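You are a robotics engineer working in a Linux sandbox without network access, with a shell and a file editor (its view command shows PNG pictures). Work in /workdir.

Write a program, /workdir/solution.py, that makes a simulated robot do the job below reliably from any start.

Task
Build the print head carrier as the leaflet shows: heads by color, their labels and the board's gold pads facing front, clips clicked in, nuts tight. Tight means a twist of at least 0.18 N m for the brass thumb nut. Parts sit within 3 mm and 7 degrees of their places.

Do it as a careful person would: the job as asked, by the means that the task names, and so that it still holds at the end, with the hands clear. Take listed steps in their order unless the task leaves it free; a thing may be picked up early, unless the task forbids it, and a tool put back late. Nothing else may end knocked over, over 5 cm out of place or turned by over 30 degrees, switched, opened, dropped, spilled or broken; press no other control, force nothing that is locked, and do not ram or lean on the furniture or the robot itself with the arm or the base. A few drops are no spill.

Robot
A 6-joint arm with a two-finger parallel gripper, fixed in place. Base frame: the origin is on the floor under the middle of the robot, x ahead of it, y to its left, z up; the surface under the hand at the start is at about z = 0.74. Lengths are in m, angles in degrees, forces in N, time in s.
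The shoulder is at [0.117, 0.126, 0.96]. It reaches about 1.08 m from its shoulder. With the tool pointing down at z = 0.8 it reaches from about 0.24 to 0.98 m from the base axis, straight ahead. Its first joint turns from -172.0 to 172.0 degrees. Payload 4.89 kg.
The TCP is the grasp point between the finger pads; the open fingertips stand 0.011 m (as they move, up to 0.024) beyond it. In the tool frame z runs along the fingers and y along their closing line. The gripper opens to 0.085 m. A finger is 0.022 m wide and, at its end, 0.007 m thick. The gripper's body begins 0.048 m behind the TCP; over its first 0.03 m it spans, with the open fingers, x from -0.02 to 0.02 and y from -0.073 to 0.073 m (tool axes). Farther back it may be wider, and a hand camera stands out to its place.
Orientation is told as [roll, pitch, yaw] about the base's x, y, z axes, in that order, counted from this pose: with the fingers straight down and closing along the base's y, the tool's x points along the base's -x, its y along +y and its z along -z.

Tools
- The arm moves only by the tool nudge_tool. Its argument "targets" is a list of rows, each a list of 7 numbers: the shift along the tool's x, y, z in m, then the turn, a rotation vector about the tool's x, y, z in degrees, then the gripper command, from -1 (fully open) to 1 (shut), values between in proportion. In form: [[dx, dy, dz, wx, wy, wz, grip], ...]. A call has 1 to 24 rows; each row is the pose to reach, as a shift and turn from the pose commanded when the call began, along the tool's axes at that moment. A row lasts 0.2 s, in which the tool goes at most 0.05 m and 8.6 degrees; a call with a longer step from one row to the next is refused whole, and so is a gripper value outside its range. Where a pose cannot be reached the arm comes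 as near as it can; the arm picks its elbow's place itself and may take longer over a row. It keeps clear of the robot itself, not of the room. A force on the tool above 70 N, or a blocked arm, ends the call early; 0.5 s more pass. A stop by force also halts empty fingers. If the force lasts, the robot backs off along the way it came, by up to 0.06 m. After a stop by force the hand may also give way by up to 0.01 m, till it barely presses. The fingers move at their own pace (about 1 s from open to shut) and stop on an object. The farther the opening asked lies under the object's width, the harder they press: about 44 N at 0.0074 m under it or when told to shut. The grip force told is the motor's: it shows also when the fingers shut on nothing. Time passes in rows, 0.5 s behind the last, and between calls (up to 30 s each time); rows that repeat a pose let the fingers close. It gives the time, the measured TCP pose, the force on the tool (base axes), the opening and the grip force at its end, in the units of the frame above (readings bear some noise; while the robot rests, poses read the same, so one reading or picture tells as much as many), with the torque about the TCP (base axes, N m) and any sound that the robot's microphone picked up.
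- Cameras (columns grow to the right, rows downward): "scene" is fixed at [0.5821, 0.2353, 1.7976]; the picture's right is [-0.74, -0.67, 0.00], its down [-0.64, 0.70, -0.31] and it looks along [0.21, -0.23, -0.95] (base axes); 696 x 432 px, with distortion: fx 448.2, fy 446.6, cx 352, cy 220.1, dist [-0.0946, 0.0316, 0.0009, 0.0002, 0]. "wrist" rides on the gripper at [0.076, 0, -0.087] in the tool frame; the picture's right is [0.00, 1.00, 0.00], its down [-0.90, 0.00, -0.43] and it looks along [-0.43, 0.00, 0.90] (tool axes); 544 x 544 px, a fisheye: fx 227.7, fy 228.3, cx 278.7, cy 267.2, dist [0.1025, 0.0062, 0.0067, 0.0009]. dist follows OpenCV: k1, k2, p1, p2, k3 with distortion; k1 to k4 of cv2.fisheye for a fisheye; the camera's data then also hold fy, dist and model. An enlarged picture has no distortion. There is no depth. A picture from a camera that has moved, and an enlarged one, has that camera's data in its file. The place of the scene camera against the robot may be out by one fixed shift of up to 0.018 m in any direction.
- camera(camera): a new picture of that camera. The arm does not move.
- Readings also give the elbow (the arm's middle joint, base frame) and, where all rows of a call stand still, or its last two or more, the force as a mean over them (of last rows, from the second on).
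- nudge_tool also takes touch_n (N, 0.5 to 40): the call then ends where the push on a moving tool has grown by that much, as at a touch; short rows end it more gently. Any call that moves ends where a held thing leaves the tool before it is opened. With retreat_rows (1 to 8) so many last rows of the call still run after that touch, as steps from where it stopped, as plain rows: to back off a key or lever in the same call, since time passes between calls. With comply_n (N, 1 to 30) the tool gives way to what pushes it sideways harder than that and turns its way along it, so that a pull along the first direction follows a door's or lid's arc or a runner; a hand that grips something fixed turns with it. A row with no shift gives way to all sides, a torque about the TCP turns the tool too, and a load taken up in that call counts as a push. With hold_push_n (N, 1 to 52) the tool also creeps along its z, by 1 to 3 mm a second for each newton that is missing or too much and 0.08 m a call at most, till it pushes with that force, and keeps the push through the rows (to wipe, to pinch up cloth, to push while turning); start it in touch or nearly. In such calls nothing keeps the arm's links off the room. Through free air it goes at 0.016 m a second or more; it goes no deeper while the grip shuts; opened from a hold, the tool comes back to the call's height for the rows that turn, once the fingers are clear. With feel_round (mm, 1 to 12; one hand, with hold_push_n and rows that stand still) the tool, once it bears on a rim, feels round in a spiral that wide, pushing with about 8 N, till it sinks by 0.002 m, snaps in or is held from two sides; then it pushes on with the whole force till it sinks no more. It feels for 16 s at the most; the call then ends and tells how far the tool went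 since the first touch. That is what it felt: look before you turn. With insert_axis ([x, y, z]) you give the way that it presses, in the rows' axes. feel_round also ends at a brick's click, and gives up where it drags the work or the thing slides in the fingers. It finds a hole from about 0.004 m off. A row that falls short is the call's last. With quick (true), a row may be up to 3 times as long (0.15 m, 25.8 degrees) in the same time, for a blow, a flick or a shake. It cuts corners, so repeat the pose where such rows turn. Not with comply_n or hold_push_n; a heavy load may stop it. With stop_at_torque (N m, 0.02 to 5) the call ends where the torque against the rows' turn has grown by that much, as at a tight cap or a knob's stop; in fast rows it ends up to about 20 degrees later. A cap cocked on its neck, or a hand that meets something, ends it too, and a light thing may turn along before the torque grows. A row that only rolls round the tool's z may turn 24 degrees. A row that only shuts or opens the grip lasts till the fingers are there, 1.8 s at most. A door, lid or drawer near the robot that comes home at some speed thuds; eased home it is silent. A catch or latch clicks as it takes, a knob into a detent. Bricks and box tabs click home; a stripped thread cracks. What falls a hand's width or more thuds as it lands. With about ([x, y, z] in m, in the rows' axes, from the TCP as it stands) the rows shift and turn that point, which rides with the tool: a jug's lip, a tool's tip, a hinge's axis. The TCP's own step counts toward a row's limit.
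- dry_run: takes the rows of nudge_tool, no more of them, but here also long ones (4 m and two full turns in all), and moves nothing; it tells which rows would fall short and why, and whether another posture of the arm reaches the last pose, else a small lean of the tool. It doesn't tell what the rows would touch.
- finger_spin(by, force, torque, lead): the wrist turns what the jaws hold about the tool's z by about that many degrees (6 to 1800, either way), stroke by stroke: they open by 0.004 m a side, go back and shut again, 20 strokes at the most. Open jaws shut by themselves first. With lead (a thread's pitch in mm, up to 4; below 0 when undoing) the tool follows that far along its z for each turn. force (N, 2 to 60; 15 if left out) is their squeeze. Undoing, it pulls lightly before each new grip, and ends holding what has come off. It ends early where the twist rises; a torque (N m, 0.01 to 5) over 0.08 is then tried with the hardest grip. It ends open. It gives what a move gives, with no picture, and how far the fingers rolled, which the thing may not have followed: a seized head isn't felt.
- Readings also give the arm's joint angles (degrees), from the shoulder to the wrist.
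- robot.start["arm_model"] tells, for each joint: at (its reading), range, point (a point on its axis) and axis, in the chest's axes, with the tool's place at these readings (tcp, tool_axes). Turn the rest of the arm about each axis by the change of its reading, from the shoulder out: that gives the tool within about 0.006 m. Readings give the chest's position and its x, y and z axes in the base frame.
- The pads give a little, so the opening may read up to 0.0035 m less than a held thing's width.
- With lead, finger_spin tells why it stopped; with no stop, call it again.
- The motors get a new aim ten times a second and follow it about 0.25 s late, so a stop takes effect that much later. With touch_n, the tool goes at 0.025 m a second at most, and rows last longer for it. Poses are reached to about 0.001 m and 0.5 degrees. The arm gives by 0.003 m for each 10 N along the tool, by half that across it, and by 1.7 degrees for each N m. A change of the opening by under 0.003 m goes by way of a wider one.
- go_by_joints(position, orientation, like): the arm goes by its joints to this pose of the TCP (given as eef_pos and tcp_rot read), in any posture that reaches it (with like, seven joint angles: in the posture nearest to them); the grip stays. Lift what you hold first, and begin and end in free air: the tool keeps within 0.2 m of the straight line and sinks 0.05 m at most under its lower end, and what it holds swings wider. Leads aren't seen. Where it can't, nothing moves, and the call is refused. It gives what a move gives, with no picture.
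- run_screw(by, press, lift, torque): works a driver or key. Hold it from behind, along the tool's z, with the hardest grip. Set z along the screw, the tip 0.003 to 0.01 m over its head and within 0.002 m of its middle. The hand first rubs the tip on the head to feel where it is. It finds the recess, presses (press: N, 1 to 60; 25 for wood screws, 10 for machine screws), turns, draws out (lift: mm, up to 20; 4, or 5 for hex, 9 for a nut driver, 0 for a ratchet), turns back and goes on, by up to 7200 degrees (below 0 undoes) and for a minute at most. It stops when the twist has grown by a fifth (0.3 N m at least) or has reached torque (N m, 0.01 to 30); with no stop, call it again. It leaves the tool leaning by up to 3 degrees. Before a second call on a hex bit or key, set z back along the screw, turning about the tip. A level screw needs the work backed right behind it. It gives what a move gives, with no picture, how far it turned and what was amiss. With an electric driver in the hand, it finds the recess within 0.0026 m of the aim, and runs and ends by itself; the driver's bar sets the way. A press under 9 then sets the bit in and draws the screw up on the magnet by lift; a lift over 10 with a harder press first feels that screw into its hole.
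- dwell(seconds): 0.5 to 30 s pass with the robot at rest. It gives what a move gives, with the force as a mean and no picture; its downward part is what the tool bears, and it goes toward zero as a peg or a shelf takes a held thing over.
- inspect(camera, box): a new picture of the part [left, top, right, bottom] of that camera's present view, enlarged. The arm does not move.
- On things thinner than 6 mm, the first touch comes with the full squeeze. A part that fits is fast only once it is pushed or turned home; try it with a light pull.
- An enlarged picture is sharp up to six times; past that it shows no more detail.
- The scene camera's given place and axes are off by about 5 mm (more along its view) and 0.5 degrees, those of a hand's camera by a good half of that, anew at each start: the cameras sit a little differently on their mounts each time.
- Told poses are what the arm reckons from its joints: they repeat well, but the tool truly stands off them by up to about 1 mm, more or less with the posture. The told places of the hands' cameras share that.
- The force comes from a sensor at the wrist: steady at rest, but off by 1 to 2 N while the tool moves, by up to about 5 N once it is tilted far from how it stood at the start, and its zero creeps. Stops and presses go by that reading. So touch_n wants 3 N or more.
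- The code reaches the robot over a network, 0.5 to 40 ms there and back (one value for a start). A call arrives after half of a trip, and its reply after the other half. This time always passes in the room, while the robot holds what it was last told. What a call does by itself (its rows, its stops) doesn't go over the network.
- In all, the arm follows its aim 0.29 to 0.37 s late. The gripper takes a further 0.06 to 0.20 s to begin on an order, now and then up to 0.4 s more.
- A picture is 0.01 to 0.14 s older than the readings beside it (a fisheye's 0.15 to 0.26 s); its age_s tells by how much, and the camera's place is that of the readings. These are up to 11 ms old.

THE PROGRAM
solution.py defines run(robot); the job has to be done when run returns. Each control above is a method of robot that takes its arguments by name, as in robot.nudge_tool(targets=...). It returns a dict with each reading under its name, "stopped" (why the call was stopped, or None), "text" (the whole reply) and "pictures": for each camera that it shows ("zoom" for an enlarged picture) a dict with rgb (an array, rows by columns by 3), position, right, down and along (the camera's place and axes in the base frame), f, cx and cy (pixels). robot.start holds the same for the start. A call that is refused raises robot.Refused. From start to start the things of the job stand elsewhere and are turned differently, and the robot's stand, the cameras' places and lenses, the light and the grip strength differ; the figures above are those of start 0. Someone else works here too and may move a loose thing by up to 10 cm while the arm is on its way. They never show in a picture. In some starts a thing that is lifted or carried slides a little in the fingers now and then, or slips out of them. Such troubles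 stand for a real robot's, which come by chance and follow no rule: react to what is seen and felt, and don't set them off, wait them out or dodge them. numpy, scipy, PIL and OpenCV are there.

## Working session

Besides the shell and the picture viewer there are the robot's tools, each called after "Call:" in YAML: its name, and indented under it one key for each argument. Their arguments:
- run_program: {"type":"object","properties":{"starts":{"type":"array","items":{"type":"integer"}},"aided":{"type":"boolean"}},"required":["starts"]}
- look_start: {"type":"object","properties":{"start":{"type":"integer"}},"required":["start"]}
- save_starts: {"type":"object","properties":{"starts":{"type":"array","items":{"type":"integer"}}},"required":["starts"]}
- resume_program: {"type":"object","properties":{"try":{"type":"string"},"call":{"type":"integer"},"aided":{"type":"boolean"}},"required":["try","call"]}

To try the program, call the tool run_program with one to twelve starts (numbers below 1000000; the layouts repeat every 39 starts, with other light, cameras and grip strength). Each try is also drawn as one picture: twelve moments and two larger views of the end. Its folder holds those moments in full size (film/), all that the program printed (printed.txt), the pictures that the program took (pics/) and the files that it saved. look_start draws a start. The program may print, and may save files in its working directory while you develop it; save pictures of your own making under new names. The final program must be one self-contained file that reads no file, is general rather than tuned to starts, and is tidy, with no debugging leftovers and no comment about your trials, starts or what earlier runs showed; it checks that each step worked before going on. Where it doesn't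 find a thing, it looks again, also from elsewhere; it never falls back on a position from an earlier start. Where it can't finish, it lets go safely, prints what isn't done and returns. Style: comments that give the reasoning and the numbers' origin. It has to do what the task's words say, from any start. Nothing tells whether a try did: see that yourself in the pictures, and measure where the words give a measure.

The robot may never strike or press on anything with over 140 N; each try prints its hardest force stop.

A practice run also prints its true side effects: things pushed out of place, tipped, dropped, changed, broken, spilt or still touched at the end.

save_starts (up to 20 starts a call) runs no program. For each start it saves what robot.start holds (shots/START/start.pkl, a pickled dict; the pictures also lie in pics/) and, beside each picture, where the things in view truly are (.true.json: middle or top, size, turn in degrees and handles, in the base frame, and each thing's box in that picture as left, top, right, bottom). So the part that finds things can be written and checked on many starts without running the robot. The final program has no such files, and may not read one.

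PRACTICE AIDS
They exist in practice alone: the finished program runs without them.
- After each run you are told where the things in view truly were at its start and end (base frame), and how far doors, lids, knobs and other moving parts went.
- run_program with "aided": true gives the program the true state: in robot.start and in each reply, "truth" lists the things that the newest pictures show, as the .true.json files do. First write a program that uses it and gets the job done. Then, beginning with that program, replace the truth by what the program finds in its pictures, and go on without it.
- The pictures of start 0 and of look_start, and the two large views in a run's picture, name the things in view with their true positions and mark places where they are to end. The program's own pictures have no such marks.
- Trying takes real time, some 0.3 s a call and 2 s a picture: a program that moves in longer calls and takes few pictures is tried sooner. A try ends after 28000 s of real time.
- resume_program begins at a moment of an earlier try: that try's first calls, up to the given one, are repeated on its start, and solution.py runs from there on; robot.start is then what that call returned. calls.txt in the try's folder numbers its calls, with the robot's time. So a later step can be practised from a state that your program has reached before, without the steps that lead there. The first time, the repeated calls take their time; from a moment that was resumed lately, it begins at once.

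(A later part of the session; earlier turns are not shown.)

```bash
cd /workdir; cat src/30_arm.py src/40_sight.py
```

```text
# ---------------------------------------------------------------------------
# The arm and its hand
# ---------------------------------------------------------------------------

DOWN = pose(np.diag([-1.0, 1.0, -1.0]))  # the tool at roll = pitch = yaw = 0
FULL_OPENING = 85.0
# The hand camera's nominal place and axes (right, down, along) in the tool frame.
MOUNT = pose(np.array([Y, unit(np.array([-0.9027, 0, -0.4303])),
                       unit(np.array([-0.4303, 0, 0.9027]))]).T, (76.4, 0, -86.2))


def tool_pose(place, yaw, lean=0.0):
    """The tool at this place; a lean above 0 swings the fingers away from the camera's side."""
    return shift(place) @ turn(Z, yaw) @ turn(Y, -lean) @ DOWN


def fingertip(opening):
    """How far the fingertips stand beyond the TCP: they move on an arc (from side views)."""
    return np.interp(opening, [0, 21, 34, 55, 70, 85], [24.5, 24.2, 23.3, 20.5, 16.7, 11.0])


def hand_boxes(opening):
    """The hand in the tool frame (from side views): pads first, then links, body, camera, plug."""
    y, tip = opening / 2, fingertip(opening)
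    finger = [(-11, 11, y, y + 7.3, tip - 37.5, tip),
              (-8, 8, y + 7, y + 14, tip - 43, tip - 7),
              (-15, 15, y, min(y + 37, 76), tip - 55, tip - 41),
              (-19, 19, y / 2, min(y + 49, 76), tip - 72, tip - 55),
              (-20, 20, 0, min(y + 63, 76), tip - 115, tip - 72)]
    return ([(a, b, s * c, s * d, e, f) for a, b, c, d, e, f in finger for s in (1, -1)]
            + [(-40, 40, -40, 40, -190, -86), (60, 102, -16, 16, -130, -80),
               (-56, -30, -16, 16, -140, -80)])


class Kinematics:
    """Closed-form kinematics of the arm in its elbow-up posture, sized from arm_model."""

    def __init__(self, start):
        model = start["arm_model"]
        point, axis = 1000 * np.array(model["point"]), np.array(model["axis"])
        self.base = 1000 * np.array(start["chest position"]) + point[0]
        self.upper = norm(np.cross(point[3] - point[1], axis[1]))
        self.fore = norm(np.cross(point[4] - point[3], axis[1]))
        self.aside = (point[5] - point[0]) @ axis[1]
        self.link = abs((point[6] - point[5]) @ axis[5])
        self.tool = (1000 * np.array(model["tcp"]) - point[5]) @ axis[6]
        self.roll_limit = model["range"][6][1] - 3

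    def wrist(self, place, way):
        """For a TCP and tool axis: the last joints' crossing, the arm plane's normal, axis 5."""
        cross = place - self.tool * way
        x, y, _ = cross - self.base
        swing = np.arctan2(y, x) - np.arcsin(min(1.0, self.aside / np.hypot(x, y)))
        normal = np.array([-np.sin(swing), np.cos(swing), 0])
        return cross, normal, unit(np.cross(way, normal))

    def roll(self, tool):
        """The last joint's angle."""
        way = tool[:3, 2]
        fifth = self.wrist(tool[:3, 3], way)[2]
        return np.degrees(np.arctan2(tool[:3, 1] @ fifth, tool[:3, 1] @ np.cross(fifth, way)))

    def pose_of(self, place, way, roll):
        fifth = self.wrist(place, way)[2]
        return pose(np.c_[-fifth, np.cross(fifth, way), way], place) @ turn(Z, roll)

    def spare(self, tool):
        """How much reach is left at this pose; below 0 the arm can't take it."""
        cross, normal, fifth = self.wrist(tool[:3, 3], tool[:3, 2])
        span = norm(cross - self.link * fifth - self.aside * normal - self.base)
        if abs(self.roll(tool)) > self.roll_limit or abs(tool[:3, 2] @ normal) > 0.85:
            return -100.0  # at the roll's stop, or near the wrist's singularity
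        return min(self.upper + self.fore - span, span - 230)  # folded closer, it meets itself

    def links(self, tool):
        """The wrist's housings (about 90 mm across) and the forearm's end, as boxes."""
        way = tool[:3, 2]
        cross, normal, fifth = self.wrist(tool[:3, 3], way)
        second = pose(np.c_[fifth, np.cross(way, fifth), way], cross)
        first = pose(np.c_[fifth, normal, np.cross(fifth, normal)], cross - self.link * fifth)
        return Solid.join([Solid.of([(-55, 60, -45, 45, -45, 55)], second),
                           Solid.of([(-45, 45, -190, 60, -45, 45)], first)])

    def between(self, a, b, step, swing=8.0):
        """Poses from a to b on a straight line; the roll never passes through its stop."""
        rolls = self.roll(a), self.roll(b)
        tilt = np.degrees(norm(b[:3, 2] - a[:3, 2]))
        count = int(max(norm(b[:3, 3] - a[:3, 3]) / step, tilt / swing)) + 1
        while True:
            way = [self.pose_of(a[:3, 3] + s * (b[:3, 3] - a[:3, 3]),
                                unit(a[:3, 2] + s * (b[:3, 2] - a[:3, 2])),
                                rolls[0] + s * (rolls[1] - rolls[0]))
                   for s in np.arange(count + 1) / count]
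            worst = max(apart(p, q)[1] for p, q in zip(way, way[1:]))
            if worst <= swing:
                return way[1:]
            count = max(count + 1, int(count * worst / swing))


class Hand:
    """Drives the arm to poses in the base frame; nudge_tool itself only takes relative rows."""

    def __init__(self, robot):
        self.robot, self.arm = robot, Kinematics(robot.start)
        self.reply, self.grip = robot.start, FULL_OPENING
        self.bias = np.zeros(3)  # from the pose readings to the frame of the camera's told places
        self.heard = ""
        self.aim = self.measured

    @property
    def measured(self):
        axes = Rotation.from_euler("xyz", self.reply["tcp_rot"], degrees=True).as_matrix()
        return pose(axes, 1000 * np.array(self.reply["eef_pos"]) + self.bias) @ DOWN

    @property
    def opening(self):
        return 1000 * self.reply["opening"]

    @property
    def force(self):
        return np.array(self.reply["contact_force"])

    def note(self, reply, poses=()):
        """Takes in a reply. Rows count from the aim, which a stop or a short row resets."""
        self.reply, stopped = reply, reply["stopped"]
        self.heard += reply.get("heard") or ""
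        measured = self.measured
        if len(poses) and stopped and "on the row's line" in stopped:
            way = [a @ twist(s * untwist(inv(a) @ b)) for a, b in zip([self.aim, *poses], poses)
                   for s in np.linspace(0, 1, 11)]
            self.aim = min(way, key=lambda p: norm(p[:3, 3] - measured[:3, 3]))
        elif stopped or not len(poses):
            self.aim = measured
        elif norm(self.force) > 4:  # the arm gives under load, so its pose says little of the aim
            self.aim = poses[-1]
        else:
            distance, angle = apart(poses[-1], measured)
            # Poses are reached to about 0.3 mm; a blend is better than either aim or reading.
            share = 1 if distance > 2 or angle > 1 else 0.4
            self.aim = poses[-1] @ twist(share * untwist(inv(poses[-1]) @ measured))
        return reply

    def rows(self, poses, grip=None, **options):
        """Runs through the poses, a row each; tells whether nothing stopped the arm."""
        self.grip = self.grip if grip is None else grip
        command = float(np.clip(1 - 2 * self.grip / FULL_OPENING, -1, 1))
        for k in range(0, len(poses), 20):  # at most 24 rows and under half a turn a call
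            part = poses[k:k + 20]
            targets = [[*map(float, untwist(inv(self.aim) @ p) / [1000, 1000, 1000, 1, 1, 1]),
                        command] for p in part]
            if self.note(self.robot.nudge_tool(targets=targets, **options), part)["stopped"]:
                return False
        return True

    def go(self, *stations, step=42.0, grip=None, **options):
        """Goes on straight lines through the stations and lets the arm settle."""
        poses = [self.aim]
        for station in stations:
            poses += self.arm.between(poses[-1], station, step)
        return self.rows(poses[1:] + poses[-1:], grip, **options)

        return self.rows([self.aim] * 2, opening)


# ---------------------------------------------------------------------------
# Pictures, and fitting shapes to their edges
# ---------------------------------------------------------------------------

class View:
    """An enlarged (hence undistorted) picture of the hand camera."""

    def __init__(self, picture, tool, opening):
        self.rgb, self.focal = picture["rgb"], picture["f"]
        self.centre = np.array([picture["cx"], picture["cy"]])
        axes = Rotation.from_matrix(np.c_[picture["right"], picture["down"], picture["along"]])
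        self.told = pose(axes.as_matrix(), 1000 * np.array(picture["position"]))
        self.camera, self.tool, self.opening = self.told, tool, opening
        self.hand = Solid.of(hand_boxes(opening)[:11], inv(MOUNT))
        # The square root evens out the grain between light and shade.
        self.tone = cv2.GaussianBlur(16 * np.sqrt(self.rgb.astype(np.float32) + 4), (0, 0), 0.6)

    @property
    def eye(self):
        return self.camera[:3, 3]

    def pixels(self, seen):
        """Pixels of points given in the camera's frame."""
        return self.focal * seen[..., :2] / np.maximum(seen[..., 2:], 1.0) + self.centre

    def project(self, points):
        return self.pixels(moved(inv(self.camera), points))

    def inside(self, pixels, margin=4):
        return ((pixels > margin) & (pixels < np.array(self.rgb.shape[1::-1]) - margin)).all(-1)

    def on_plane(self, pixels, height):
        rays = np.concatenate([(pixels - self.centre) / self.focal,
                               np.ones(np.shape(pixels)[:-1] + (1,))], -1) @ self.camera[:3, :3].T
        return self.eye + rays * ((height - self.eye[2]) / np.minimum(rays[..., 2:], -1e-3))

    def scale(self, point):
        """Pixels per mm at a point."""
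        return self.focal / max(moved(inv(self.camera), point)[2], 1.0)

    def cover(self, shape, frame, origin=(0, 0), size=None):
        """A mask of the pixels that a shape takes up, in the picture or a part of it."""
        mask = np.zeros(self.rgb.shape[:2] if size is None else size, np.uint8)
        for box in (self.project(moved(frame, shape.points)) - origin).reshape(-1, 8, 2):
            hull = cv2.convexHull(np.int32(8 * np.clip(box, -3000, 3000)))
            cv2.fillConvexPoly(mask, hull, 1, shift=3)
        return mask

    @cached_property
    def tints(self):
        """Per pixel, log red/green, log green/blue and log brightness, less the bench's nearby.

        Taken against the bench, they hardly depend on the lamp, the camera or the arm's shadow.
        """
        red, green, blue = cv2.split(np.log(cv2.GaussianBlur(self.rgb + np.float32(12), (0, 0), 0.8)))
        raw = np.dstack([red - green, green - blue, (red + green + blue) / 3])
        small = raw[::4, ::4]
        even = norm(small - cv2.blur(small, (5, 5))) < 0.04
        tan = even & (small[..., 0] > -0.06) & (small[..., 0] < 0.35) & (abs(small[..., 1] - 0.3) < 0.22)
        usual = np.median(small[tan] if tan.any() else small.reshape(-1, 3), axis=0)
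        bench = np.float32(even & (abs(small - usual) < [0.05, 0.12, 0.9]).all(-1))[..., None]
        sums = np.dstack([small * bench, bench])
        sums = cv2.GaussianBlur(sums, (0, 0), 3) + 0.03 * cv2.GaussianBlur(sums, (0, 0), 12)
        sums += 1e-4 * np.append(usual, 1).astype(np.float32)
        return raw - cv2.resize(sums[..., :3] / sums[..., 3:], raw.shape[1::-1])

    def slopes(self, ends, reach):
        """The contrast across pieces of edge (two pixels each), up to `reach` pixels aside.

        Colours are averaged along the piece first, which brings faint edges out of the grain.
        """
        along = ends[:, 1] - ends[:, 0]
        normal = unit(np.c_[-along[:, 1], along[:, 0]])
        offsets = np.arange(-np.ceil(reach) - 2, np.ceil(reach) + 2.1, 0.5)
        grid = (ends[:, 0, None, None] + np.linspace(0, 1, 8)[:, None, None] * along[:, None, None]
                + offsets[:, None] * normal[:, None, None]).astype(np.float32)
        colours = cv2.remap(self.tone, grid.reshape(len(ends), -1, 2), None, cv2.INTER_LINEAR,
                            borderMode=cv2.BORDER_REPLICATE).reshape(len(ends), 8, -1, 3).mean(1)
        return offsets, normal, 2 * norm(gaussian_filter1d(colours, 1.0, axis=1, order=1))

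    def edges(self, ends, reach):
        """For each piece, the likeliest edge's pixel, the piece's normal and a weight up to 1."""
        offsets, normal, slope = self.slopes(ends, reach)
        peak = (slope >= np.roll(slope, 1, 1)) & (slope > np.roll(slope, -1, 1))
        # Beyond a clear contrast, nearness counts for more than strength.
        merit = (peak * np.minimum(slope, 12 + 0.1 * slope) * np.exp(-(offsets / reach) ** 2)
                 * (abs(offsets) <= reach))
        best, rows = np.clip(merit.argmax(1), 1, len(offsets) - 2), np.arange(len(ends))
        before, at, after = (slope[rows, best + k] for k in (-1, 0, 1))
        found = offsets[best] + 0.25 * (before - after) / np.minimum(before - 2 * at + after, -1e-6)
        weight = (merit.max(1) > 0) * np.clip((at - 2) / 8, 0, 1)  # the grain's slope is about 2
        return ends.mean(1) + found[:, None] * normal, normal, weight

    def slide(self, shape, frame, reach):
        """The level shift, up to about `reach` mm, that lays most of a shape's edges on edges."""
        middle = moved(frame, shape.middle)
        ends = self.project(moved(frame, shape.seen_from(moved(inv(frame), self.eye))[0]))
        ends, reach = ends[self.inside(ends).all(1)], reach * self.scale(middle)
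        if not len(ends):
            return np.zeros(3)
        offsets, normal, slope = self.slopes(ends, reach)
        slope = gaussian_filter1d(np.minimum(slope, 12), 2.0, axis=1)
        steps = np.array(list(itertools.product(np.linspace(-reach, reach, 41), repeat=2)))
        steps = steps[norm(steps) <= reach]
        merit = slope[np.arange(len(ends)), np.int32(2 * (steps @ normal.T - offsets[0]) + 0.5)]
        return self.on_plane(self.project(middle) + steps[merit.sum(1).argmax()], middle[2]) - middle


def fit(shape, views, place, spread, reaches, blockers=None, inner=0.4, start=0.0):
    """Fits a shape to the edges in the views, by Gauss-Newton steps with ever shorter reach.

    place(values, k) gives the shape's pose in the frame of camera k; the values are expected
    within `spread` of 0. blockers[k] is what stands in the way, in that camera's frame.
    Edges inside the outline count by `inner`. Gives the values and the share of the outline
    that lies on an edge.
    """
    spread = np.array(spread, float)
    values, support = np.zeros(len(spread)) + start, 0.0
    for reach in reaches:
        slopes, misses, weights, outlines = [], [], [], []
        for k, view in enumerate(views):
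            frame = place(values, k)
            ends, outline = shape.seen_from(inv(frame)[:3, 3])
            seen = moved(frame, ends)
            pixels = view.pixels(seen)
            keep = view.inside(pixels).all(1) & (norm(pixels[:, 1] - pixels[:, 0]) > 1)
            if blockers:
                keep &= ~blockers[k].hides(np.zeros(3), seen.mean(1), -0.3)
            if keep.sum() < 4:
                continue
            middle, scale = ends[keep].mean(1), view.focal / seen[keep, :, 2].mean()
            found, normal, weight = view.edges(pixels[keep], max(1.5, reach * scale))
            per_mm = max(scale, 2.0)  # coarser pictures can't place an edge any better

            def miss(trial):
                return ((view.pixels(moved(place(trial, k), middle)) - found) * normal).sum(1)

            now = miss(values)
            slopes.append(np.array([miss(values + 0.01 * e) - now
                                    for e in np.eye(len(values))]).T / 0.01 / per_mm)
            misses.append(now / per_mm)
            weights.append(weight)
            outlines.append(outline[keep])
        if not misses:
            return values, 0.0
        slope, miss_mm, weight, outline = map(np.concatenate, (slopes, misses, weights, outlines))
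        step = np.zeros(len(values))
        for _ in range(6):  # Cauchy weights drop wrong matches; a good one is off by 0.25 mm
            left = miss_mm + slope @ step
            trust = (weight * np.where(outline, 1, inner) / 0.25 ** 2
                     / (1 + (left / (0.35 * reach)) ** 2))
            step = -np.linalg.solve((slope.T * trust) @ slope + np.diag(spread ** -2),
                                    (slope.T * trust) @ miss_mm + values / spread ** 2)
        values = values + step
        hit = (abs(miss_mm + slope @ step) < 0.4) * np.minimum(2 * weight, 1)
        support = hit[outline].sum() / max(outline.sum(), 8)
    return values, support
```

```bash
cd /workdir; cat src/45_eye.py src/50_spot.py
```

```text
class Eye:
    """The hand camera, with the error of its mount once that is known."""

    def __init__(self, hand):
        self.hand, self.lens = hand, hand.robot.start["pictures"]["wrist"]
        self.error = np.eye(4)  # the true camera in the frame of the told one
        self.biases = []

    @property
    def mount(self):
        return MOUNT @ self.error

    def shoot(self, box):
        reply = self.hand.robot.inspect(camera="wrist", box=[int(round(v)) for v in box])
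        view = View(reply["pictures"]["zoom"], self.hand.aim, self.hand.opening)
        view.camera = view.told @ self.error
        self.biases.append((view.told @ inv(MOUNT))[:3, 3] - 1000 * np.array(self.hand.reply["eef_pos"]))
        self.hand.bias = np.mean(self.biases, axis=0)
        dbg("bias", self.biases[-1], self.hand.bias) if len(self.biases) % 10 == 0 else 0  #DBG
        return view

    def wide(self):
        """The widest window that the hand leaves free: about 60 degrees, above the fingers."""
        x, y = self.lens["cx"], self.lens["cy"]
        return self.shoot([x - 108, y - 160, x + 108, y + 32])

    def at(self, points, margin=8):
        """A window round the points; 92 pixels is the sixfold enlargement that is still sharp."""
        seen = moved(inv(self.hand.aim @ self.mount), points)
        angle = np.minimum(np.arctan2(norm(seen[:, :2]), seen[:, 2]), 0.95)[:, None]
        bent = angle * np.polyval([*self.lens["dist"][::-1], 1], angle ** 2) * unit(seen[:, :2])
        pixels = bent * [self.lens["f"], self.lens["fy"]] + [self.lens["cx"], self.lens["cy"]]
        middle = (pixels.max(0) + pixels.min(0)) / 2
        half = np.maximum(np.ptp(pixels, axis=0) / 2 + margin, 40)
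        return self.shoot(np.clip([*(middle - half), *(middle + half)], 0, 543))


# ---------------------------------------------------------------------------
# Finding things on the bench
# ---------------------------------------------------------------------------

# Colours in terms of View.tints: the hue (the angle of the first two tints) and its spread,
# the range of saturation (their length), and the range of brightness.
COLOURS = {
    "red": (0, 16, 0.25, 9, -9, 9), "orange": (42, 9, 0.42, 9, -9, 9),
    "wood": (49, 13, 0.18, 0.85, -9, 0), "bronze": (53, 14, 0.15, 0.9, -9, 9),
    "brass": (76, 16, 0.17, 0.9, -9, 9), "yellow": (86, 13, 0.42, 9, -9, 9),
    "felt": (96, 32, 0.055, 0.36, -9, 9), "green": (138, 20, 0.2, 9, -9, 9),
    "teal": (187, 10, 0.25, 9, -9, 9), "cyan": (210, 13, 0.28, 9, -9, 9),
    "white": (240, 28, 0.055, 0.33, -0.6, 9), "purple": (287, 15, 0.28, 9, -9, 9),
    "magenta": (331, 15, 0.35, 9, -9, 9), "black": (0, 999, 0.001, 0.33, -9, -0.7),
    "hole": (0, 999, 0.001, 9, -9, -0.9)}


def likeness(view, *colours):
    """How well each pixel has one of the colours, from 0 to 1."""
    a, b, light = cv2.split(view.tints)
    saturation, hue = cv2.cartToPolar(a, b, angleInDegrees=True)
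    maps = []
    for middle, spread, least, most, darkest, brightest in (COLOURS[c] for c in colours):
        off = (hue - middle + 180) % 360 - 180
        within = np.minimum.reduce([2 * (saturation / least - 1), 3 * (1 - saturation / most),
                                    2 * (light - darkest), 2 * (brightest - light)])
        maps.append(np.exp(-0.5 * (off / spread) ** 4) * np.clip(within + 0.5, 0, 1))
    return np.max(maps, axis=0)


def level(values):
    """A shift along the bench and a turn about its normal."""
    return twist([values[0], values[1], 0, 0, 0, values[2]])


class Part:
    """A part as it was seen: `spot` is its place and yaw on the bench."""

    def __init__(self, kind, rest, spot, merit=1.0):
        self.kind, self.rest, self.spot, self.merit = kind, rest, spot, merit

    @property
    def frame(self):
        return self.spot @ self.rest.frame

    @property
    def middle(self):
        return moved(self.frame, self.kind.shape.middle)

    @property
    def solid(self):
        return self.rest.shape.at(self.frame)

    def outline(self, view, colour, yaws, reach):
        """Moves, by up to `reach` mm and one of the yaws, to where it covers most of its colour."""
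        scale, pixel = view.scale(self.middle), view.project(self.middle)
        shrink = min(1.0, 45 / (scale * norm(self.rest.shape.size)))  # a coarse match will do
        half, slack = int(scale * norm(self.rest.shape.size) * 0.75), int(scale * reach)
        corner = np.round(pixel) - half
        grid = np.float32([[shrink, 0, shrink * (slack - corner[0])],
                           [0, shrink, shrink * (slack - corner[1])]])
        window = cv2.warpAffine(cv2.GaussianBlur(colour, (0, 0), 0.4 / shrink) - 0.35, grid,
                                (int(2 * shrink * (half + slack)) + 1,) * 2)
        best = (-np.inf,)
        for yaw in yaws:
            mask = view.cover(self.rest.shape, self.spot @ turn(Z, yaw) @ self.rest.frame, corner,
                              (2 * half, 2 * half))
            mask = cv2.resize(np.float32(mask), None, None, shrink, shrink, cv2.INTER_AREA)
            _, score, _, at = cv2.minMaxLoc(cv2.matchTemplate(window, mask, cv2.TM_CCORR))
            best = max(best, (score, yaw, at))
        found = view.on_plane(pixel + np.array(best[2]) / shrink - slack, self.middle[2])
        self.spot = shift(found - self.middle) @ self.spot @ turn(Z, best[1])

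    def settle(self, view, colour, blockers):
        """Fits the edges, and rates the result by them and by the colour inside and around."""
        inverse, grain = inv(view.camera), max(1.0, 2 / view.scale(self.middle))
        values, support = fit(self.rest.shape, [view],
                              lambda v, _: inverse @ self.spot @ level(v) @ self.rest.frame,
                              [3, 3, 10], grain * np.array([2.5, 2, 1.5, 1, 0.7, 0.5]), [blockers])
        self.spot = self.spot @ level(values)
        inside = view.cover(self.rest.shape, self.frame)
        width = 2 * int(3 * view.scale(self.middle)) + 1
        around = cv2.dilate(inside, np.ones((width, width), np.uint8)) - inside
        shown = view.inside(view.project(moved(self.frame, self.rest.shape.points)), 0).mean()
        self.merit = shown * support * max(0.0, cv2.mean(colour, inside)[0] - cv2.mean(colour, around)[0]) ** 0.5


def spot_parts(view, kind, rests, allowed):
    """The places in a view, among the allowed pixels, that may hold a part of this kind."""
    found = []
    for rest in rests:
        colour = likeness(view, *rest.colours)
        heat = cv2.GaussianBlur(colour * allowed, (0, 0), 5)
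        length = max(rest.shape.size)
        for _ in range(5):
            _, warmth, _, pixel = cv2.minMaxLoc(heat)
            if warmth < 0.25:
                break
            height = moved(rest.frame, rest.shape.middle)[2]
            part = Part(kind, rest, on_table(*view.on_plane(np.array(pixel), TABLE + height)[:2], 0))
            step = 400 / max(length, 40)
            part.outline(view, colour * allowed, np.arange(0, 180, 2 * step), length / 2)
            part.outline(view, colour * allowed, np.arange(-1.5, 1.6, 0.5) * step, 5)
            part.settle(view, colour, view.hand)
            found.append(part)
            heat *= cv2.dilate(view.cover(rest.shape, part.frame), np.ones((9, 9), np.uint8)) == 0
            cv2.circle(heat, pixel, 12, 0, -1)
    return found


def mark_score(view, kind, frame):
    """Above 0 where the marks that should face the camera are there, weighed by area in mm2."""
    score, eye = 0.0, moved(inv(frame), view.eye)
    for box, normal, colour in kind.marks:
        points = rectangle(box)
        pixels = view.project(moved(frame, points))
        if normal @ unit(eye - points[0]) > 0.12 and view.inside(pixels).all():
            mask = cv2.fillConvexPoly(np.zeros(view.rgb.shape[:2], np.uint8), np.int32(pixels), 1)
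            score += (cv2.mean(likeness(view, colour), mask)[0] - 0.35) * mask.sum()
    return score / view.scale(frame[:3, 3]) ** 2


def spot_carrier(view):
    """The carrier's pose, from a cyan and a magenta patch side by side and then from its edges."""
    patches = []
    for colour in ("cyan", "magenta"):
        _, _, stats, middles = cv2.connectedComponentsWithStats(np.uint8(likeness(view, colour) > 0.4))
        patches.append(view.on_plane(middles[1:][stats[1:, 4] > 12], TABLE + PATCH_Z))
    best, least = None, 0.6
    for cyan, magenta in itertools.product(*patches):
        x, y, _ = magenta - cyan
        if abs(np.hypot(x, y) - 24) > 5:
            continue
        for off in (0, -4, 4):  # two patches give the yaw to some degrees only
            guess = (on_table(*(cyan + magenta)[:2] / 2, np.degrees(np.arctan2(y, x)) + off)
                     @ shift(0, -PATCH_Y, 0))
            values, support = fit(ROUGH_CARRIER, [view],
                                  lambda v, _: inv(view.camera) @ guess @ level(v) @ shift(0, 0, v[3]),
                                  [5, 5, 4, 3], [8, 6, 4, 3, 2, 1.5], inner=1)
            if support > least:
                best, least = guess @ level(values), support
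    return best


def calibrate(views, carrier):
    """The carrier's pose and the camera's error on its mount, from views at different yaws.

    As the hand turns, the mount's error turns with it while the carrier stays; that tells the
    two apart. Each view may also be off by the arm's own error, some tenths of a mm.
    """
    def place(v, k):
        return inv(views[k].told @ twist(v[3:9])) @ shift(v[9 + 3 * k:12 + 3 * k]) @ carrier @ level(v)

    spread, blockers = [9, 9, 3] + [4] * 3 + [0.25] * 3 + [0.3] * 3 * len(views), [v.hand for v in views]
    values = np.r_[np.zeros(9), np.ravel([v.slide(ROUGH_CARRIER, carrier, 14) for v in views])]
    for _ in range(3):  # a view that settled on wrong edges starts anew from what the others say
        values, _ = fit(ROUGH_CARRIER, views, place, spread, [3, 3, 2, 1.5, 1], blockers, 1, values)
        values[9:] = 0
    values, support = fit(CARRIER, views, place, spread, [1, 0.7, 0.6, 0.5], blockers, 1, values)
    dbg("calibrate", values[:9], support, values[9:].reshape(-1, 3).T)  #DBG
    return carrier @ level(values), twist(values[3:9]), support


def spot_leaflet(views, carrier):
    """The middle and yaw of the leaflet's foot: the longest straight border of white behind the carrier."""
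    points = []
    for view in views:
        white = np.argwhere(likeness(view, "white")[::3, ::3] > 0.5)[:, ::-1] * 3.0
        points.append(moved(inv(carrier), view.on_plane(white, TABLE)))
    points = np.concatenate(points)
    points = points[(points[:, 1] > 88) & (points[:, 1] < 420) & (abs(points[:, 0]) < 500)]
    best, least = None, 200
    for yaw in range(-40, 41):
        x, y, _ = moved(turn(Z, -yaw), points).T
        before = np.cumsum(np.histogram(y, np.arange(0, 450, 2))[0])
        jump = before[16:] - 2 * before[8:-8] + before[:-16]
        if jump.max() > least:
            least, foot = jump.max(), 2 * jump.argmax() + 18
            along = np.sort(x[(y > foot) & (y < foot + 60)])
            counts = np.searchsorted(along, along + LEAFLET_WIDTH) - np.arange(len(along))
            along = along[counts.argmax():][:counts.max()]
            best = carrier @ turn(Z, yaw) @ shift((along[0] + along[-1]) / 2, foot, 0)
    return best
```

```bash
cd /workdir; cat src/60_bench.py
```

```text
# ---------------------------------------------------------------------------
# What stands on the bench, and where that leaves room for the hand
# ---------------------------------------------------------------------------

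TRAVEL = TABLE + 118  # the lowest point of hand and part on the way: over the finished carrier


class Bench:
    """The carrier with what is fitted so far, the loose parts, and the fixed things around."""

    def __init__(self, carrier):
        self.carrier, self.fitted, self.parts = carrier, [], []
        self.fixtures = [(CARRIER, carrier)]

    def wanted(self, kind):
        return sum(seat.kind is kind and seat not in self.fitted for seat in SEATS)

    def missing(self):
        kinds = dict.fromkeys(seat.kind for seat in SEATS)
        return [k for k in kinds if sum(part.kind is k for part in self.parts) < self.wanted(k)]

    def standing(self):
        """Shapes and poses of all that isn't loose."""
        return self.fixtures + [(seat.kind.shape, self.carrier @ seat.frame) for seat in self.fitted]

    def obstacles(self, *but):
        return Solid.join([shape.at(frame) for shape, frame in self.standing()]
                          + [part.solid for part in self.parts if part not in but]
                          + [Solid.of([WALL], self.carrier)])

    def open_pixels(self, view):
        """The pixels of a view in which a loose part can show."""
        pixels = np.dstack(np.meshgrid(*(np.arange(n) for n in view.rgb.shape[1::-1])))
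        x, y, _ = moved(inv(self.carrier), view.on_plane(pixels, TABLE)).transpose(2, 0, 1)
        taken = sum(view.cover(shape, frame) for shape, frame in self.standing())
        taken += view.cover(Shape.of(hand_boxes(view.opening)[:4]), view.camera @ inv(MOUNT))
        return (taken == 0) & (x > BENCH[0]) & (x < BENCH[1]) & (y > BENCH[2]) & (y < BENCH[3])

    def update(self, views):
        """Takes in what the views show of the loose parts; gives the parts seen in them.

        Sightings are taken best first, as long as they don't overlap. What was seen earlier
        counts for less than a good new sighting, and less still if it should have shown now.
        """
        fresh = []
        for view in views:
            allowed = self.open_pixels(view)
            for kind in dict.fromkeys(seat.kind for seat in SEATS if seat not in self.fitted):
                fresh += [p for p in spot_parts(view, kind, [kind.upright], allowed) if p.merit > 0.45]
        for part in self.parts:
            shown = any(v.inside(v.project(moved(part.frame, part.rest.shape.points))).all() for v in views)
            part.merit = min(part.merit, 0.5 if shown else 0.68)
        sightings, self.parts = sorted(fresh + self.parts, key=lambda p: -p.merit), []
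        for part in sightings:
            if (sum(p.kind is part.kind for p in self.parts) < self.wanted(part.kind)
                    and part.solid.gap(self.obstacles()) > -3):
                self.parts.append(part)
        return [part for part in self.parts if part in fresh]


class Grasp:
    """The tool's pose in a part's frame as it takes it and as it then holds it."""

    def __init__(self, taking, holding, width, cost):
        self.taking, self.holding, self.width, self.cost = taking, holding, width, cost


class Load:
    """A part in the fingers, with its pose in the tool frame."""

    def __init__(self, kind, held, width):
        self.kind, self.shape, self.held, self.width = kind, kind.shape, held, width

    @property
    def points(self):
        return moved(self.held, self.shape.points)

    @property
    def hanging(self):
        return max(30, self.points[:, 2].max())


def grasps(kind, rest, tips, leans, tilts=(0,)):
    """Ways to take a resting part with the lowest corner of the pads `tips` over its underside.

    A lean turns the tool about the closing line, so the pads still lie flat on the part; it
    gains reach. A tilt leans it across that line, and the part rocks over as the pads close.
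    """
    floor = moved(rest.frame, kind.shape.points)[:, 2].min()
    for yaw in kind.turns if kind is NUT else (0, 180, 90, 270):
        box = moved(rest.frame if kind is NUT else turn(Z, -yaw) @ rest.frame, corners(kind.hold))
        middle, (length, width, _), top = box.mean(0), np.ptp(box, axis=0), box[:, 2].max()
        height = (floor + tips + min(top, floor + tips + 30)) / 2
        if width > 60:
            continue
        for lean, tilt, along in itertools.product(leans, tilts, (0, -1, 1) if length > 50 else (0,)):
            sine, cosine = abs(np.sin(np.radians(lean))), np.cos(np.radians(lean))
            # The pads are 22 mm wide; a tilt lowers one of them, as they stand 12 mm open.
            depth = (height - floor - tips - 11 * sine - abs(np.radians(tilt)) * (width / 2 + 9)) / cosine
            grip = inv(rest.frame) @ turn(Z, yaw) @ shift(middle[0] + along * (length / 2 - 14), middle[1], height)
            tool = turn(Y, -lean) @ DOWN @ shift(0, 0, depth - fingertip(width))
            cost = abs(lean) / 5 + abs(tilt) + 5 * abs(along) + 3 * (yaw % 180 != 0 and kind is not NUT)
            yield Grasp(grip @ turn(X, tilt) @ tool, grip @ tool, width, cost)


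class Planner:
    """Finds poses and ways that the arm reaches and that keep it clear of everything."""

    def __init__(self, arm, bench):
        self.arm, self.bench = arm, bench

    def room(self, tool, opening, obstacles, load=None):
        """The least gap between the arm's end and the obstacles; below 0 also if out of reach."""
        if self.arm.spare(tool) < 3:
            return -100.0
        solids = [Solid.of(hand_boxes(opening), tool), self.arm.links(tool)]
        if load:
            solids.append(load.shape.at(tool @ load.held))
        solid = Solid.join(solids)
        return min(solid.gap(obstacles, 12), 3 * (solid.lowest() - TABLE))

    def within_reach(self, tool):
        """The pose, drawn towards the shoulder if the arm can't stretch that far."""
        inward = unit((self.arm.base - tool[:3, 3]) * [1, 1, 0])
        for _ in range(60):
            if not -100 < self.arm.spare(tool) < 6:
                break
            tool = shift(4 * inward) @ tool
        return tool

    def way_up(self, tool, hanging, straight=16.0):
        """From a grasp up to where the hand travels, with a part `hanging` so far below the TCP."""
        first = shift(0, 0, straight) @ tool
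        way = tool[:3, 2] / -tool[2, 2]
        rise = max(TRAVEL + hanging - first[2, 3], 10)
        return [first, self.within_reach(shift(-rise * way * [0.6, 0.6, 1]) @ first)]

    def way_room(self, stations, opening, obstacles, load=None, step=25.0):
        poses = [p for a, b in zip(stations, stations[1:]) for p in self.arm.between(a, b, step, 20)]
        least = np.inf
        for tool in poses:
            least = min(least, self.room(tool, opening, obstacles, load))
            if least < 0:
                break
        return least

    def grasp_room(self, tool, width, obstacles):
        """The room at a grasp and on the way to it, and the opening to come with."""
        best = (self.room(tool, width, obstacles), width + 6)
        if best[0] > 0:
            way = [tool, tool] + self.way_up(tool, 30)
            best = max((min(best[0], self.way_room(way, width + extra, obstacles), extra / 2 - 1),
                        width + extra) for extra in (7, 14))
        return best

    def route(self, start, goal, opening, load=None):
        """Stations from start to goal: straight if that is clear, else nearer to the robot and higher."""
        obstacles, best = self.bench.obstacles(), (-np.inf, [goal])
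        inward = [unit((self.bench.carrier[:3, 3] - [250, 0, 0] - p[:3, 3]) * [1, 1, 0]) for p in (start, goal)]
        for back, up in ((0, 0), (0, 40), (60, 30), (120, 60), (200, 80)):
            way = [self.within_reach(shift(back * way + up * Z) @ p)
                   for p, way in zip((start, goal), inward) if up] + [goal]
            room = self.way_room([start] + way, opening, obstacles, load, 40)
            if room > best[0] + 1:
                best = (room, way)
            if room > 8:
                break
        return best[1]

    def look_pose(self, part, now, tried=()):
        """A pose from which the camera sees two sides of the part, aslant and unhidden."""
        obstacles, others = self.bench.obstacles(), self.bench.obstacles(part)
        points, options = moved(part.frame, part.rest.shape.points), []
        for yaw, lean in itertools.product(range(0, 360, 15), (0, 10, 20, 30)):
            axes = tool_pose((0, 0, 0), yaw, lean)
            sight = (axes @ MOUNT)[:3, :3] @ unit(np.array([0, -0.07, 1]))  # just above the fingers
            eye = part.middle - sight * (TRAVEL + 105 - part.middle[2]) / -sight[2]
            tool = shift(eye - (axes @ MOUNT)[:3, 3]) @ axes
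            if self.arm.spare(tool) < 6:
                continue
            facing = abs(sight @ part.spot[:3, :2])
            cost = (-100 * min(*facing, 0.25) + lean / 6 + abs(self.arm.roll(tool) - self.arm.roll(now)) / 40
                    + sum(max(0, 20 - apart(tool, other)[1] / 4) for other in tried))
            options.append((cost, len(options), tool, eye))
        best = None
        for cost, _, tool, eye in sorted(options)[:40]:
            cost += 60 * others.hides(eye, points).mean()
            if (best is None or cost < best[0]) and self.room(tool, FULL_OPENING, obstacles) > 8:
                best = (cost, tool)

    def backdrop(self, tool, load):
        """A pose near this one in which the camera sees the held part against the bare bench."""
        obstacles, best = self.bench.obstacles(), None
        eye = moved(tool, MOUNT[:3, 3])
        grown = corners(np.c_[load.shape.low - 4, load.shape.high + 4].ravel())
        rays = moved(tool @ load.held, (grown[:, None] + grown[None]).reshape(-1, 3) / 2) - eye
        behind = eye + rays * (TABLE - eye[2]) / rays[:, 2:]
        for x, y in itertools.product(range(-160, 161, 40), range(-280, 1, 40)):
            way = self.bench.carrier[:3, :2] @ [x, y]
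            cost = norm(way) + 1500 * obstacles.hides(eye + way, behind + way).mean()
            if ((best is None or cost < best[0])
                    and self.room(shift(way) @ tool, load.width, obstacles, load) > 8):
                best = (cost, shift(way) @ tool)
        return best[1] if best else tool

    def direct(self, part, seat):
        """The best grasp that serves both on the bench and at the seat: (grasp, opening, goal)."""
        obstacles, best = self.bench.obstacles(part), None
        if part.rest is not part.kind.upright:
            return None
        leans = (0,) if part.kind is NUT else (0, 8, -8, 15, -15)
        if part.kind is BOARD:  # it can't be set down and taken anew, so any grasp has to do
            options = grasps(BOARD, part.rest, BOARD.tips[0], (0, 10, -10, 20, -20, 30, -30),
                             range(-24, 25, 3))
        else:
            options = grasps(part.kind, part.rest, part.kind.tips[0], leans)
        for grasp in sorted(options, key=lambda g: g.cost):
            if best and grasp.cost > best[0]:
                break
            room, opening = self.grasp_room(part.frame @ grasp.taking, grasp.width, obstacles)
            for yaw in part.kind.turns if room > 1.5 else ():
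                goal = self.bench.carrier @ seat.frame @ turn(Z, yaw)
                tool = goal @ grasp.holding
                if part.kind is NUT and abs(tool[:3, 1] @ self.bench.carrier[:3, 1]) < 0.95:
                    continue
                there = self.way_room([tool, tool] + self.way_up(tool, 60, seat.entry + 8), grasp.width + 6,
                                      obstacles)
                cost = grasp.cost + 2 * max(0, 5 - room) + max(0, 3 - there) + abs(self.arm.roll(tool)) / 90
                if there > 0.5 and (best is None or cost < best[0]):
                    best = (cost, grasp, opening, goal)
        return best and best[1:]

    def free_spots(self, part):
        """Places well within reach and with room all round, the nearest to the part first."""
        obstacles, spots = self.bench.obstacles(part), []
        radius = max(part.kind.shape.size) / 2 + 30
        for x, y in itertools.product(range(-400, 301, 35), range(-320, 41, 35)):
            place = moved(self.bench.carrier, [x, y, 0])
            if 430 < norm((place - self.arm.base)[:2]) < 830:
                room = Solid.of([centred(2 * radius, 2 * radius, 0, 60)], shift(place)).gap(obstacles, 40)
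                if room > 0:
                    spots.append((norm(place - part.middle) - 6 * room, *place[:2]))
        return [spot[1:] for spot in sorted(spots)]

    def restage(self, part, *ignored):
        """A grasp to move the part to a free spot with: (grasp, opening, its new pose, how it rests)."""
        kind, obstacles = part.kind, self.bench.obstacles(part, *ignored)
        leans, tilts = (0, 10, -10, 20, -20, 30, -30, 40, -40, 50, -50), (0, 8, -8, 14, -14, 20, -20)
        options = [g for extra in (0, 5) for g in grasps(kind, part.rest, kind.tips[1] + extra, leans, tilts)]
        spots, takeable = self.free_spots(part)[:4], []
        for grasp in sorted(options, key=lambda g: g.cost):
            if len(takeable) > 12 and part.rest is kind.upright:
                break
            room, opening = self.grasp_room(part.frame @ grasp.taking, grasp.width, obstacles)
            if room > 1.2:
                takeable.append((grasp.cost + 2 * max(0, 5 - room), len(takeable), grasp, opening))
        for _, _, grasp, opening in sorted(takeable):
            rest = kind.upright
            for spot, yaw in itertools.product(spots, (0, 90, -90, 180)):
                frame = on_table(*spot, heading(self.bench.carrier) + yaw) @ rest.frame
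                if self.grasp_room(frame @ grasp.holding, grasp.width, obstacles)[0] > 2:
                    return grasp, opening, frame, rest
        return None
```

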